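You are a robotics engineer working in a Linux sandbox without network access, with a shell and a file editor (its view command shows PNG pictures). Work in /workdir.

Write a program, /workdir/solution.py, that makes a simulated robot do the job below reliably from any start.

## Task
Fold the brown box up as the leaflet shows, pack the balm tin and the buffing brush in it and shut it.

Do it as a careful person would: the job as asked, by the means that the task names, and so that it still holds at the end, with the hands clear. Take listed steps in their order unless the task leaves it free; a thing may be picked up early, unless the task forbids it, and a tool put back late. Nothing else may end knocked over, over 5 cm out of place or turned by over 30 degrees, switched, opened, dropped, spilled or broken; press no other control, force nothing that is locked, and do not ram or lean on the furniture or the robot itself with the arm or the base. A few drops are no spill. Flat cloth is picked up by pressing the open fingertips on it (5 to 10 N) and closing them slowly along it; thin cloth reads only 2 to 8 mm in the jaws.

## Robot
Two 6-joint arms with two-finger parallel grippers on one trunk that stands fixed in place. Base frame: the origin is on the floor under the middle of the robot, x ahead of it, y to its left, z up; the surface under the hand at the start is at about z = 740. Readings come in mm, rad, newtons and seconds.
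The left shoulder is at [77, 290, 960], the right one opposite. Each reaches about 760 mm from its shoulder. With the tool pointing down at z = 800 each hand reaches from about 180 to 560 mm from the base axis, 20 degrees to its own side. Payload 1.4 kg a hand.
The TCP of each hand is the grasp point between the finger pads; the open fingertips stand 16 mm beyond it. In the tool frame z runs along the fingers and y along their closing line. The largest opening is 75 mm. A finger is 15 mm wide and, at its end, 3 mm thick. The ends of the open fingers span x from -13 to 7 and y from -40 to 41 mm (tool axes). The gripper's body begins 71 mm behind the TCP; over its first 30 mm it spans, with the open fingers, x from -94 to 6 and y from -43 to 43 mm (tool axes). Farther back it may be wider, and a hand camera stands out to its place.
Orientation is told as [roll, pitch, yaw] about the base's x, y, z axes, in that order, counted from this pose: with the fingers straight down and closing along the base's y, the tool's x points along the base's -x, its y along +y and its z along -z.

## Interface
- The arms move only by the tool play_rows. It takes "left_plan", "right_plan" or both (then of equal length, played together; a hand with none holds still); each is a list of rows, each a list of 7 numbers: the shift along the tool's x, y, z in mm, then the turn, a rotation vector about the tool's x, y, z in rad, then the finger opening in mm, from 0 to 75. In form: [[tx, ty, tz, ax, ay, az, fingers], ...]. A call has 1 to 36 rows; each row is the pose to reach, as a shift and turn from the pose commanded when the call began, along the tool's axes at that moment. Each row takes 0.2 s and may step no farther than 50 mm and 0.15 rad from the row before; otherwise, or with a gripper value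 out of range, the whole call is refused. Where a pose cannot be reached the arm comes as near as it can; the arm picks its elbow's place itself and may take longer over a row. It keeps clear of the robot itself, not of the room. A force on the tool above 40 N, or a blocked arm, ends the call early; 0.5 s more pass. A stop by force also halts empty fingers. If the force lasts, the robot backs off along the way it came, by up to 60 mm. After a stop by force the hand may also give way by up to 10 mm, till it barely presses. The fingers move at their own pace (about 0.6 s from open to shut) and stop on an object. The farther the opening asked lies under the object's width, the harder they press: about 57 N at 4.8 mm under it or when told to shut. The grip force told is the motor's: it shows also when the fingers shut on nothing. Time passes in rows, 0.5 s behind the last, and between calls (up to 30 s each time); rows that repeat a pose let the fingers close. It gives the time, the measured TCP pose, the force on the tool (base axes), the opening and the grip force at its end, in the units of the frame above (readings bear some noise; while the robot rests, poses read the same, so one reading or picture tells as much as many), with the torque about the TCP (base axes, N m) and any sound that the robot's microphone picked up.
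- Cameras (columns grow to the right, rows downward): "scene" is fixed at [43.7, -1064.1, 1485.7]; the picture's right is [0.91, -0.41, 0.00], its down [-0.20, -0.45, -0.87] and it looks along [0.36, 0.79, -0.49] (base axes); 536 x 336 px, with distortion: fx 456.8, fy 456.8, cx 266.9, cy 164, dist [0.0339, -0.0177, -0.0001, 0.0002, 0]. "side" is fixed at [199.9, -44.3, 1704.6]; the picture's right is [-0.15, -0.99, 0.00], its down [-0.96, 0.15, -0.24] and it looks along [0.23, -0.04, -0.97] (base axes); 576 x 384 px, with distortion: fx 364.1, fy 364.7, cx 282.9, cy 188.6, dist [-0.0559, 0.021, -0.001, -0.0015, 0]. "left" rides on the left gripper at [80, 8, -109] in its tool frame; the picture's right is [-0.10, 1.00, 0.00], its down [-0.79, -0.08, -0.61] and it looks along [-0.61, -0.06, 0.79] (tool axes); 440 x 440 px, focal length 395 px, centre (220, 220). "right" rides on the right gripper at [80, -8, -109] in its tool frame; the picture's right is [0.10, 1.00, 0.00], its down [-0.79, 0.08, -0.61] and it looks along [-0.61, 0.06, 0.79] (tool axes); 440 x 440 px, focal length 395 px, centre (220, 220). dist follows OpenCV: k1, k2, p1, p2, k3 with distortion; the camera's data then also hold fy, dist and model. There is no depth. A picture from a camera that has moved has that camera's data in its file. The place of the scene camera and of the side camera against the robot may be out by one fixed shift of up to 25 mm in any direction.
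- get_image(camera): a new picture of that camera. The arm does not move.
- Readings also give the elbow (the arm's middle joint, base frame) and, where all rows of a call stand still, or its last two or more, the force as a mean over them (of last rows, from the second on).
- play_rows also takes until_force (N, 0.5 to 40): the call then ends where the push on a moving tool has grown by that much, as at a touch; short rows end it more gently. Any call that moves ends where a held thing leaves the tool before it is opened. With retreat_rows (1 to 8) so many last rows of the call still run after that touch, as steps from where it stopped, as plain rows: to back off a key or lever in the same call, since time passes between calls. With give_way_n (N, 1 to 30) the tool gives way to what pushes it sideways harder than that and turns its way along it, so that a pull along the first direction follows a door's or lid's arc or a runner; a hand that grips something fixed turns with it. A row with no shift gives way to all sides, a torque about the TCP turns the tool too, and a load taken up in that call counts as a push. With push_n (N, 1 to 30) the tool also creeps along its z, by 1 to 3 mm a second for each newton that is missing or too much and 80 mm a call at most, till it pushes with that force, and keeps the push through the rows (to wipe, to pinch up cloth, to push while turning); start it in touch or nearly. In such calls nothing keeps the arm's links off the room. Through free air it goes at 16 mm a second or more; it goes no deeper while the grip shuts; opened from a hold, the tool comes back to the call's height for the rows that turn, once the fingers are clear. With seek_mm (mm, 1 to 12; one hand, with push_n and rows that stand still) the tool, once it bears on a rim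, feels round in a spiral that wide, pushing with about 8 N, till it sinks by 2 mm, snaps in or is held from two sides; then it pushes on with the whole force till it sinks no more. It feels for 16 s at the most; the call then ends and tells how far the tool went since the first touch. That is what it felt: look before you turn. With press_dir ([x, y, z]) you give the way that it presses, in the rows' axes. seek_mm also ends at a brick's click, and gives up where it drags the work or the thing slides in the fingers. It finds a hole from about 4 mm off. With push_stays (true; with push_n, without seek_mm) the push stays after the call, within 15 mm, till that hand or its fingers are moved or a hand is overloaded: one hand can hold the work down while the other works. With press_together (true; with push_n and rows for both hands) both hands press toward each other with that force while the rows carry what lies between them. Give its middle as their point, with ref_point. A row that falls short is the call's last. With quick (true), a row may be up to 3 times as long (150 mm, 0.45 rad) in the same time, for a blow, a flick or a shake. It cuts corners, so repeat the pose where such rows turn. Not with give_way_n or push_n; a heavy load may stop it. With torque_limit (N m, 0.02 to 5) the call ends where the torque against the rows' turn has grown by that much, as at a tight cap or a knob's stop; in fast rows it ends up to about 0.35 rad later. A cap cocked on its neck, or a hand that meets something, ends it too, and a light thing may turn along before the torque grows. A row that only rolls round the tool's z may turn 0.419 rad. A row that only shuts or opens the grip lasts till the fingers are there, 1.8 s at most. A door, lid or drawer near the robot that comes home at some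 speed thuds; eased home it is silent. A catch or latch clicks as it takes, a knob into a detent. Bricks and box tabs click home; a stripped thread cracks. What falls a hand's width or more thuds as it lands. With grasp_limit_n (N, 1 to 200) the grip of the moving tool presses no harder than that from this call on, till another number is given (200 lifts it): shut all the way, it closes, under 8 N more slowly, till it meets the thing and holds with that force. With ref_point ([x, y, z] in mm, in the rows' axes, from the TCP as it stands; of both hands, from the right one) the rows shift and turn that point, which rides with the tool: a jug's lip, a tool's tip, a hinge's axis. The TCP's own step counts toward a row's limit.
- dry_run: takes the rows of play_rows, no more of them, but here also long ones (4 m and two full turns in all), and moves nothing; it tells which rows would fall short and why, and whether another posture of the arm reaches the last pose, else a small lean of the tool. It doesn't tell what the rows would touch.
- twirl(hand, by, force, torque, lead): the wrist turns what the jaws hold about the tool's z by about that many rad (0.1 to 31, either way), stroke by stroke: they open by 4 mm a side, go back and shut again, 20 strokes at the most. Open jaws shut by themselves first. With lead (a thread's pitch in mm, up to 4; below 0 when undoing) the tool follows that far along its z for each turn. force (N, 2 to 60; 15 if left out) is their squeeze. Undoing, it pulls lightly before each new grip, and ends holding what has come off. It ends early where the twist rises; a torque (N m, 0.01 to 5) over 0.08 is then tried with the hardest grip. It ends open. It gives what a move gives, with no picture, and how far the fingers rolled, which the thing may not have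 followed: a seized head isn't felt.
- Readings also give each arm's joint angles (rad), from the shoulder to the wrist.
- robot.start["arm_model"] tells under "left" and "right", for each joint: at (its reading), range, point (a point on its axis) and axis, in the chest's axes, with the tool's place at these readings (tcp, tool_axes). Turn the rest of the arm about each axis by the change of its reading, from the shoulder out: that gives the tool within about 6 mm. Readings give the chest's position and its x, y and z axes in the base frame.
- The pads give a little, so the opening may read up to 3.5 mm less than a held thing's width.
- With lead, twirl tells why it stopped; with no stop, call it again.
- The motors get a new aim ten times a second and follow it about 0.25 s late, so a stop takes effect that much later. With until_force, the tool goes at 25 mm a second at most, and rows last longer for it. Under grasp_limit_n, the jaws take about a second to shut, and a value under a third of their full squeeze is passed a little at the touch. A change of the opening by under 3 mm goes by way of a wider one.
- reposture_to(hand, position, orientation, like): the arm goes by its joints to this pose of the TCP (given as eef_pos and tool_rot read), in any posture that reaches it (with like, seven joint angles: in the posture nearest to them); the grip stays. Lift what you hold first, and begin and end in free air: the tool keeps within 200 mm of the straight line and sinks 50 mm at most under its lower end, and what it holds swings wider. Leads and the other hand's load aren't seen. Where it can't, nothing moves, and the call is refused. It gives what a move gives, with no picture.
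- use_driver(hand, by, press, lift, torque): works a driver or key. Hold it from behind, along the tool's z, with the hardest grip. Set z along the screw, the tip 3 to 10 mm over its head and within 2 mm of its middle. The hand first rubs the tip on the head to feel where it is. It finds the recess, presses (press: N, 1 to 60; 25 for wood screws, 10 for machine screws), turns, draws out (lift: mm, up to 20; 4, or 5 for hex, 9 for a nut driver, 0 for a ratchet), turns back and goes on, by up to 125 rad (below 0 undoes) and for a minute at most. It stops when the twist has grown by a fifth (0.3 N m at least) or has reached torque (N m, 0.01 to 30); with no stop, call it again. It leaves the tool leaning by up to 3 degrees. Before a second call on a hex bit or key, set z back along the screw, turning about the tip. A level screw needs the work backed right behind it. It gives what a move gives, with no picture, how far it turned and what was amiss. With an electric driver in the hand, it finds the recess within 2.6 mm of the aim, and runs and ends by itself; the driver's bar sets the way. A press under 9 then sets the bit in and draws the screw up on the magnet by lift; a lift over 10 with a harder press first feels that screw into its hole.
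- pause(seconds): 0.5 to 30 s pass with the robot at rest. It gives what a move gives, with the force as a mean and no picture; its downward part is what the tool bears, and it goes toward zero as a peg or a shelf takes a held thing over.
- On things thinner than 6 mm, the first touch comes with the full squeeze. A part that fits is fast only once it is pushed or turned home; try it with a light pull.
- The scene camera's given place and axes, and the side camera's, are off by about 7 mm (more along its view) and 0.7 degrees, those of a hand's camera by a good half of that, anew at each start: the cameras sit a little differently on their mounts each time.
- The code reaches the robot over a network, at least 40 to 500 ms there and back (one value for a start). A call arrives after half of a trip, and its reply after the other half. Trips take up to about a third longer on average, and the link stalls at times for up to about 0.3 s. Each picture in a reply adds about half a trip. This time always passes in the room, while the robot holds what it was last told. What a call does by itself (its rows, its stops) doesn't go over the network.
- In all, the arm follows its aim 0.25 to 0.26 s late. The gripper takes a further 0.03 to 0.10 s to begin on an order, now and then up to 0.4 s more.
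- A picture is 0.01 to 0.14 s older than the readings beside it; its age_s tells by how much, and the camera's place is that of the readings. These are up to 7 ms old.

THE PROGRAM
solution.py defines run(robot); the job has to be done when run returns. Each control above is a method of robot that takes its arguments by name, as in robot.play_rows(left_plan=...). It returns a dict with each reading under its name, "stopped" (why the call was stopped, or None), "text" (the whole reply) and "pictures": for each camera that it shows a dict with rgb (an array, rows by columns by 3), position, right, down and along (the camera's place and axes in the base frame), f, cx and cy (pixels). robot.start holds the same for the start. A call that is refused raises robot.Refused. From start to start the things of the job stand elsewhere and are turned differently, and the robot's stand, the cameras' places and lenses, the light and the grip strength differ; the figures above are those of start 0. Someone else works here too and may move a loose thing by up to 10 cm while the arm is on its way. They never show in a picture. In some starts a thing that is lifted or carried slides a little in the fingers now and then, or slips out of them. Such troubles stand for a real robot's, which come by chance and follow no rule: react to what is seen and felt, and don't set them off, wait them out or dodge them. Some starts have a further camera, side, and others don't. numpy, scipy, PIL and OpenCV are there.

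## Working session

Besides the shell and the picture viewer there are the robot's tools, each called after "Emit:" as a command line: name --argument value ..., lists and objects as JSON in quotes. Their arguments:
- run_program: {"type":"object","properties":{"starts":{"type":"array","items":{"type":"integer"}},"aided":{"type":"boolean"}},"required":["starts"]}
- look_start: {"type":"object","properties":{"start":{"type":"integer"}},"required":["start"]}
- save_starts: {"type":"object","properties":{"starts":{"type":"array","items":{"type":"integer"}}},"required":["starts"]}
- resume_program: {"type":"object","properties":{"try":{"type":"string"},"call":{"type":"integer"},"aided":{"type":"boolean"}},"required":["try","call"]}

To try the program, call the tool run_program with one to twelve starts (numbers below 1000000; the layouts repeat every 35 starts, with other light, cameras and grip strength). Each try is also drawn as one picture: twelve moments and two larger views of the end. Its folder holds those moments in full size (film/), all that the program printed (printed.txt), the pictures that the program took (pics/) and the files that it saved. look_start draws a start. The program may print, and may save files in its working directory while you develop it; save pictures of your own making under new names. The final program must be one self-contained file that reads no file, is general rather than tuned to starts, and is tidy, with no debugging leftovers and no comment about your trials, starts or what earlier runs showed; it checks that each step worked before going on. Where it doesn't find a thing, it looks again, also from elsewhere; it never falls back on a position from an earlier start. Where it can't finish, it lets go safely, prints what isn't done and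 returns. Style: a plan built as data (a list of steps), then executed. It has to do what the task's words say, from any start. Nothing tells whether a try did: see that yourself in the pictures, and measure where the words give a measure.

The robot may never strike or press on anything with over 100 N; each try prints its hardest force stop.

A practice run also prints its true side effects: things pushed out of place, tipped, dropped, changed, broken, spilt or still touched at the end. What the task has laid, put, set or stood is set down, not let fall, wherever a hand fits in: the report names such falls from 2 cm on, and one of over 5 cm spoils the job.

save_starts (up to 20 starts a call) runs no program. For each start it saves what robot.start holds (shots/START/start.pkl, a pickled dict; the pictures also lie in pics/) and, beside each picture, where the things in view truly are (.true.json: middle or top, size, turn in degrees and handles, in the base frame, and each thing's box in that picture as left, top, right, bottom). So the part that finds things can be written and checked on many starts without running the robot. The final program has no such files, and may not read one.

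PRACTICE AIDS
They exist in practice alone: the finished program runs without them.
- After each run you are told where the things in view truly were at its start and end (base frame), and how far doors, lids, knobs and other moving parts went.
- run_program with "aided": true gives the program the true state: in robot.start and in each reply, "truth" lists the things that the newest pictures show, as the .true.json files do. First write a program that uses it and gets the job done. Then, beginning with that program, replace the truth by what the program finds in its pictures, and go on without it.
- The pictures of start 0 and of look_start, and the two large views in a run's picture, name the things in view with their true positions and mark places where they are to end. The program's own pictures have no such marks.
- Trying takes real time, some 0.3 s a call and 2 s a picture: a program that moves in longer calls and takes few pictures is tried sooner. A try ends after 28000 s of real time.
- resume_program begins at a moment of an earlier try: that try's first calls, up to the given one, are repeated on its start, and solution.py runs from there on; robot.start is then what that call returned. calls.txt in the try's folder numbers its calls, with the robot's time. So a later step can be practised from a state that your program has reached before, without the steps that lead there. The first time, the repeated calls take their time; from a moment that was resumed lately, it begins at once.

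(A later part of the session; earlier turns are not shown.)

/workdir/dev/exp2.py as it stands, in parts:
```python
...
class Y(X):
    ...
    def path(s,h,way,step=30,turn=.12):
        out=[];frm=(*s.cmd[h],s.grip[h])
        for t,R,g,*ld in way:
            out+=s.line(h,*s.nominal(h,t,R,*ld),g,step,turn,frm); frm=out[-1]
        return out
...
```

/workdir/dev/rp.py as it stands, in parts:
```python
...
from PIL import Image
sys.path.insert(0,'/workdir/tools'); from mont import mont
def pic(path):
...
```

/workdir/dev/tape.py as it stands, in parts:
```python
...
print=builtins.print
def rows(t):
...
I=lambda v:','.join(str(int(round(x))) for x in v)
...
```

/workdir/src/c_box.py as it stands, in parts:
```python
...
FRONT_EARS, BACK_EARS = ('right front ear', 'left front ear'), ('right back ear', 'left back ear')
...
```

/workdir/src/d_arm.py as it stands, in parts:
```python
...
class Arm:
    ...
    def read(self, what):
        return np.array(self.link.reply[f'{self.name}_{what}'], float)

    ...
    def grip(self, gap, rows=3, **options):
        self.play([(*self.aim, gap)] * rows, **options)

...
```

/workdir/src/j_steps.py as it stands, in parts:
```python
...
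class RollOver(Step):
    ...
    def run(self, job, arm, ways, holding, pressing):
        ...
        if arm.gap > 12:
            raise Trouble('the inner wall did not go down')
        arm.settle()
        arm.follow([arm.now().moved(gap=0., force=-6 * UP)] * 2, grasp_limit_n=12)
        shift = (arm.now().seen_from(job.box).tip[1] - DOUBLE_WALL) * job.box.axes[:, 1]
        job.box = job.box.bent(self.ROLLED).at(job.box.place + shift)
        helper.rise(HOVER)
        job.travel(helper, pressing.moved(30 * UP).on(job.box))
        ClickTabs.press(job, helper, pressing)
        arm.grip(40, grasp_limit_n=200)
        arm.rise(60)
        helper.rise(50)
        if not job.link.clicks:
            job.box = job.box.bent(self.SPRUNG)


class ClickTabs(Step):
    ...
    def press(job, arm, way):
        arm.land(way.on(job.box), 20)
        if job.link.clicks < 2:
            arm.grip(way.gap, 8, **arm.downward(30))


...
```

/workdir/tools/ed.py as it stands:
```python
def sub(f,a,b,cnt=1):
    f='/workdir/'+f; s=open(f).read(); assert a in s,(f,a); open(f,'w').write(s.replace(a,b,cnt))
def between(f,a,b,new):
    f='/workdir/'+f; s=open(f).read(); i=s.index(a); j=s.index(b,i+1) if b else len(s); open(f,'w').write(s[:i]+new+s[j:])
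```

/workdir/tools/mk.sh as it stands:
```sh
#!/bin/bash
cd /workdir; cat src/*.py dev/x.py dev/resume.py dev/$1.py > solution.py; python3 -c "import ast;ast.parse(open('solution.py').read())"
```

```bash
cd /workdir; export OMP_NUM_THREADS=1 OPENBLAS_NUM_THREADS=1; cat > /tmp/roll.py <<'E'
import sys; pat=sys.argv[1]; sys.argv=['x']
exec(open('/workdir/dev/tape.py').read().split("if __name__")[0])
import os
for d in sorted(glob.glob(f'/workdir/runs/{pat}*')):
    t=os.path.basename(d)
    try: S=rows(t)
    except Exception as e: continue
    T=S['tape']
    for i,e in enumerate(T):
        if e['a'].get('grasp_limit_n')==12 and 'push_n' not in e['a'] and e['who'][0]=='run':
            h=e['hand']; o='left' if h=='right' else 'right'; A=lambda e:I([e['B'].angles[n] for n in('front wall','wall top','inner wall')])
            k=i+1; ck=[]; P=None
            while k<len(T)-1 and not (T[k].get('hand')==h):
                if 'push_n' in T[k]['a']: P=T[k]
                k+=1
            for m in range(i-5,k+3):
                if 'click' in T[m]['r']['text']: ck.append((T[m]['who'][0][:4]+('' if m>i else '-' )+('*' if m>=k else ''))+str(T[m]['r']['text'].count('click')))
            s=[x for x in T[:i] if x['who'][0]=='track' and x['n']<e['n']]; 
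            j0=max(m for m in range(i) if T[m]['who'][0]=='land'); 
            tip,R=e[h][:2]
            print(t[1:3]+'_'+t[9:],e['n'],h[0],'from',A(T[j0]),'pin',A(e),I(tip),f'g{e[h][3]:.1f} p{np.degrees(np.arcsin(R[0,2])):.0f}','ears',I([e['B'].angles[n] for n in FRONT_EARS]),'| press',*( (A(P),I(P[o][0]),'F'+I(P[o][2])) if P else ()),'| open',A(T[k]),*ck)
E
python3 /tmp/roll.py '08[67]'; grep -n "DOUBLE_WALL\|BOX_HEIGHT =\|BOX_HEIGHT,\|tab" src/c_box.py
```

```text
86_35 626 l from 0,16,7 pin 90,63,117 56,-70,10 g9.0 p-24 ears 90,90 | press 90,67,113 -62,-67,41 F-4,3,29 | open 90,70,107
86_35 708 l from 52,40,69 pin 90,62,117 -44,-70,7 g8.9 p0 ears 90,90 | press 90,68,112 80,-65,42 F5,1,24 | open 90,71,106
86_35 752 l from 52,40,70 pin 90,63,116 -43,-69,8 g8.8 p-0 ears 90,90 | press 90,70,110 82,-64,41 F8,3,28 | open 89,84,95 grip*2
86_36 427 r from 0,5,15 pin 90,70,110 -2,-67,11 g8.8 p-12 ears 90,90 | press 90,79,101 -74,-61,43 F-5,-1,24 | open 91,86,93 grip*2
86_37 333 l from 1,21,2 pin 90,71,109 -49,-71,11 g8.9 p25 ears 90,90 | press 90,81,100 75,-71,45 F2,1,22 | open 90,85,94 grip2
86_39 376 r from 0,5,14 pin 90,74,106 54,-69,10 g9.1 p0 ears 90,90 | press | open 90,77,102
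86_41 515 r from 0,11,5 pin 90,72,109 46,-69,11 g8.5 p-0 ears 90,90 | press 90,74,106 -80,-62,38 F-9,0,27 | open 89,89,90 grip*2
86_44 426 r from 52,21,28 pin 91,58,121 49,-71,6 g8.7 p0 ears 90,90 | press 90,61,118 -76,-63,38 F-9,1,27 | open 90,87,73
86_44 464 r from 53,49,69 pin 90,68,112 48,-69,7 g8.7 p0 ears 90,90 | press 90,70,111 -78,-64,36 F-11,-1,28 | open 90,86,93 grip*2
86_46 457 l from 0,2,20 pin 90,70,110 -49,-70,9 g9.2 p-0 ears 90,90 | press 90,71,109 73,-68,47 F2,-1,10 | open 90,74,104
86_50 374 r from 1,8,11 pin 90,71,110 48,-69,11 g9.4 p0 ears 90,90 | press 90,80,100 -79,-63,35 F-10,2,27 | open 90,86,94 grip2
86_55 507 r from 51,5,64 pin 91,58,121 44,-72,6 g8.7 p-0 ears 90,90 | press 90,62,118 -80,-66,36 F-10,0,27 | open 90,84,77
86_55 610 r from 53,46,65 pin 90,70,110 48,-71,9 g8.9 p1 ears 90,90 | press 90,80,101 -81,-70,34 F-10,1,26 | open 91,83,97 grip2
86_61 482 l from 0,1,17 pin 91,58,121 -45,-68,9 g9.0 p0 ears 90,90 | press 90,74,106 81,-64,36 F10,0,25 | open 91,83,96 grip*2
87_100 434 r from 0,19,2 pin 90,69,111 49,-66,10 g8.7 p-0 ears 90,90 | press 90,71,109 -75,-59,41 F-5,1,27 | open 90,87,92 grip*2
87_38 321 l from 0,18,0 pin 90,62,118 29,-69,8 g8.3 p-24 ears 90,90 | press 90,62,117 -68,-65,41 F-4,0,26 | open 90,74,94
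87_38 360 l from 52,41,70 pin 90,66,114 26,-70,10 g9.0 p-25 ears 90,90 | press 90,67,113 -69,-65,41 F-3,-1,27 | open 90,70,106
87_38 400 l from 52,41,70 pin 90,62,117 25,-69,6 g8.9 p-24 ears 90,90 | press 90,67,113 -71,-64,41 F-5,-1,25 | open 90,84,95 grip*2
87_40 402 l from 0,12,4 pin 90,73,107 -46,-68,14 g9.3 p24 ears 90,90 | press 90,81,100 83,-65,43 F0,0,25 | open 90,90,89 grip2
87_42 387 l from 1,8,11 pin 90,80,100 -49,-71,10 g9.2 p-0 ears 90,90 | press 90,82,98 77,-70,45 F5,-1,17 | open 89,84,95 rise2
87_43 300 r from 0,9,10 pin 91,58,121 47,-72,8 g8.8 p0 ears 90,90 | press 90,62,118 -78,-67,37 F-12,3,27 | open 88,78,80
87_43 338 r from 52,43,66 pin 90,63,117 44,-72,10 g8.9 p-0 ears 90,90 | press 90,74,106 -81,-63,36 F-11,0,27 | open 90,85,94 grip*2
87_60 377 r from 0,9,18 pin 91,58,121 45,-70,8 g8.6 p-0 ears 90,90 | press 90,64,116 -79,-67,36 F-11,0,26 | open 90,87,70
87_60 444 r from 52,48,69 pin 90,70,110 45,-71,8 g9.2 p1 ears 90,90 | press 90,80,100 -83,-65,36 F-11,2,27 | open 90,83,96 grip2
87_64 565 l from 53,29,16 pin 90,70,110 -51,-71,9 g9.1 p-0 ears 90,90 | press 90,80,101 79,-73,39 F6,0,23 | open 91,81,98 grip2
87_68 520 r from 0,12,14 pin 90,69,111 51,-66,11 g8.8 p1 ears 90,90 | press | open 85,63,77
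87_68 552 r from 52,52,65 pin 90,71,109 49,-68,10 g8.6 p-0 ears 90,90 | press | open 90,70,108
87_68 663 r from 49,52,64 pin 90,68,112 47,-67,7 g8.4 p-0 ears 90,90 | press | open 85,62,78
87_68 699 r from 51,21,68 pin 90,63,116 51,-67,7 g8.9 p0 ears 90,90 | press | open 84,48,90
87_68 744 r from 52,29,68 pin 90,62,118 49,-66,10 g8.9 p-1 ears 90,90 | press | open 84,48,89
87_68 776 r from 52,33,68 pin 90,63,117 50,-67,7 g8.5 p1 ears 90,90 | press | open 84,48,89
87_68 822 r from 51,33,68 pin 90,63,117 50,-67,7 g8.7 p0 ears 90,90 | press | open 84,48,90
87_85 367 r from 0,13,7 pin 91,58,121 47,-70,7 g9.0 p-0 ears 90,90 | press 90,62,117 -77,-66,36 F-10,2,27 | open 88,83,76
87_85 407 r from 52,48,65 pin 90,69,111 45,-71,7 g8.8 p-1 ears 90,90 | press 90,72,108 -78,-68,37 F-11,3,27 | open 89,89,91 grip*2
3:CARD, BOX_HEIGHT = 3., 46.
4:DOUBLE_WALL = -68.      # the middle of the front wall, once it is rolled over
5:LOCKED = 78.            # degrees: only its tabs keep the front wall this upright
52:        panels[name + ' tab'] = Panel('inner wall', (50 * s, -162.8), (0, -1), mirrored(
58:CREASES = [name for name in PANELS if name != 'base' and 'tab' not in name]
94:    """Something that stands on the table at a place (x, y, yaw)."""
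113:        """The place on the table of something that lies at a place in this thing's axes."""
134:        """The table keeps all but the ears from bending backwards, and a wall that isn't locked springs open."""
```

```bash
cd /workdir; export OMP_NUM_THREADS=1 OPENBLAS_NUM_THREADS=1; python3 dev/tape.py 087_start68 552 600 fw wt iw | grep -v hover; python3 dev/tape.py 087_start38 360 372 fw wt iw | grep -v hover; sed -n 36,56p src/c_box.py
```

```text
552 R run 49,-68,10 F-6,-2,10 g9 lag0,2,4 a90,71,109   
553 L rise -49,37,48 F0,0,-2 g0 lag0,-1,-7 a90,71,109   
While about to roll the front wall over: the left arm stopped (left hand out of reach, app
555 R grip 50,-69,6 F-1,0,2 g39 lag1,0,0 a90,70,108   
556 R rise 51,-68,69 F1,0,-1 g39 lag2,0,-7 a90,70,108   
557 L rise -95,-16,122 F0,-1,-3 g0 lag-1,0,-54 a90,70,108   
While letting go, the left arm stopped (left hand out of reach, approached as far as the a|press tabs home R 1.0/0.7
568 R land -3,-67,46 F-6,-2,16 g75 lag1,9,9 a90,70,108   
569 R grip -3,-68,44 F-2,-2,20 g75 lag1,8,8 a90,70,108   
570 R grip -7,-70,40 F3,-2,26 g74 lag-2,7,4 a90,70,108   
571 R unload -1,-69,46 F-3,0,4 g75 lag-12,-19,-24 a90,70,107   
572 R rise 3,-71,90 F0,0,-3 g74 lag4,-2,-7 a90,70,107   
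press tabs home R 1.0/1.0
581 R land 1,-68,47 F3,2,11 g74 lag3,-2,7 a90,70,107   
582 R grip 0,-68,46 F4,2,20 g74 lag2,-2,6 a90,71,107   
583 R grip -2,-69,44 F5,1,29 g74 lag-1,-3,4 a90,71,106   
584 R unload 9,-65,50 F-3,-2,1 g75 lag-8,6,-15 a90,70,107   
585 R rise 12,-62,97 F4,2,-1 g75 lag3,3,-3 a90,70,107   
press tabs home R 1.0/1.0
593 R land 1,-67,46 F-1,2,17 g74 lag4,-3,6 a90,71,106   
594 R grip 0,-67,45 F1,2,22 g74 lag3,-3,6 a89,71,106   
595 R grip -3,-67,42 F4,2,30 g74 lag0,-3,3 a89,71,105   
596 R unload 3,-65,49 F-3,-2,2 g75 lag-13,2,-15 a90,71,106 box4,2,1   
597 R rise 9,-60,96 F0,-1,-3 g75 lag9,6,-3 a90,70,106 box2,1,0   
360 L run 26,-70,10 F4,-3,7 g9 lag-7,4,7 a90,66,114   
361 R rise -2,49,48 F-3,2,-3 g0 lag-2,1,-5 a90,66,114   
365 R land -70,-65,46 F1,1,10 g0 lag3,-6,10 a90,66,114   
366 R grip -70,-66,44 F-3,-1,19 g0 lag3,-6,8 a90,66,114   
367 R grip -69,-65,41 F-3,-1,27 g0 lag5,-4,5 a90,67,113   
368 L grip 31,-75,6 F0,0,3 g40 lag-1,-1,3 a90,70,106   
369 L rise 31,-76,58 F-2,3,-1 g40 lag0,-1,-8 a90,71,106   
370 R unload -70,-69,46 F4,3,6 g0 lag1,20,-34 a90,70,106 tilt1  
371 R rise -76,-71,81 F-1,0,-3 g0 lag-8,0,-15 a54,42,72   
        'wall top': Panel('front wall', (0, -114.5), (0, -1), symmetric((88.6, -114.5), (88.8, -121.3))),
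        'inner wall': Panel('wall top', (0, -121.3), (0, -1), symmetric((88.8, -121.3), (86.1, -162.8))),
        'back wall': Panel('base', (0, 71.5), (0, 1), symmetric((91.8, 71.5), (91.9, 114.6))),
        'lid': Panel('back wall', (0, 114.6), (0, 1), symmetric((87, 114.6), (87, 247.5))),
        'flap': Panel('lid', (0, 247.5), (0, 1), symmetric((83.3, 247.5), (70.9, 284.1)))}
    for name, s in (('right', 1), ('left', -1)):
        def mirrored(*outline):
            return [(s * x, y) for x, y in outline]
        side = name + ' side'
        panels[side] = Panel('base', (91.5 * s, 0), (s, 0), mirrored((91.5, -68), (135, -68), (135, 68), (91.5, 68)))
        panels[name + ' front ear'] = Panel(side, (114 * s, -68), (0, -1), mirrored(
            (94.8, -68), (94.8, -124.5), (122.8, -124.5), (133, -103.9), (132.8, -68)))
        panels[name + ' back ear'] = Panel(side, (114 * s, 68), (0, 1), mirrored(
            (94.8, 68), (94.8, 119.5), (123.1, 119.5), (133.1, 99), (132.9, 68)))
        panels[name + ' wing'] = Panel('lid', (87 * s, 194), (s, 0), mirrored(
            (87, 120.1), (99.7, 125.5), (111.1, 138.6), (122.6, 159.7), (122.6, 229), (87, 242.5)))
        panels[name + ' tab'] = Panel('inner wall', (50 * s, -162.8), (0, -1), mirrored(
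            (33, -162.8), (34, -165.8), (66, -165.8), (67, -162.8)))
    return panels
```

```bash
cd /workdir; export OMP_NUM_THREADS=1 OPENBLAS_NUM_THREADS=1; cat > /tmp/e1.py <<'E'
import sys; sys.path.insert(0,'/workdir/tools')
from ed import *
sub('src/j_steps.py','''        ClickTabs.press(job, helper, pressing)
''','''        ClickTabs.press(job, helper, pressing)
        for gap in (12.5, 0., 16., 0., 12.5):       # to and fro, till the tabs find their slots
            if job.link.clicks < 2:
                arm.grip(gap, 4, grasp_limit_n=20)
''')
E
python3 /tmp/e1.py; tools/mk.sh f1; python3 dev/sim.py 13; cp -r src old/src_088; (nohup python3 dev/sim.py 25 15 18 33 32 4 0 1 2 6 9 11 > /tmp/sims_a.txt 2>&1 &)
```

```text
13 it did not manage to roll the front wall over slides 4 asides 0 [410. -25.] -139 8 calls 491 cpu 65
```

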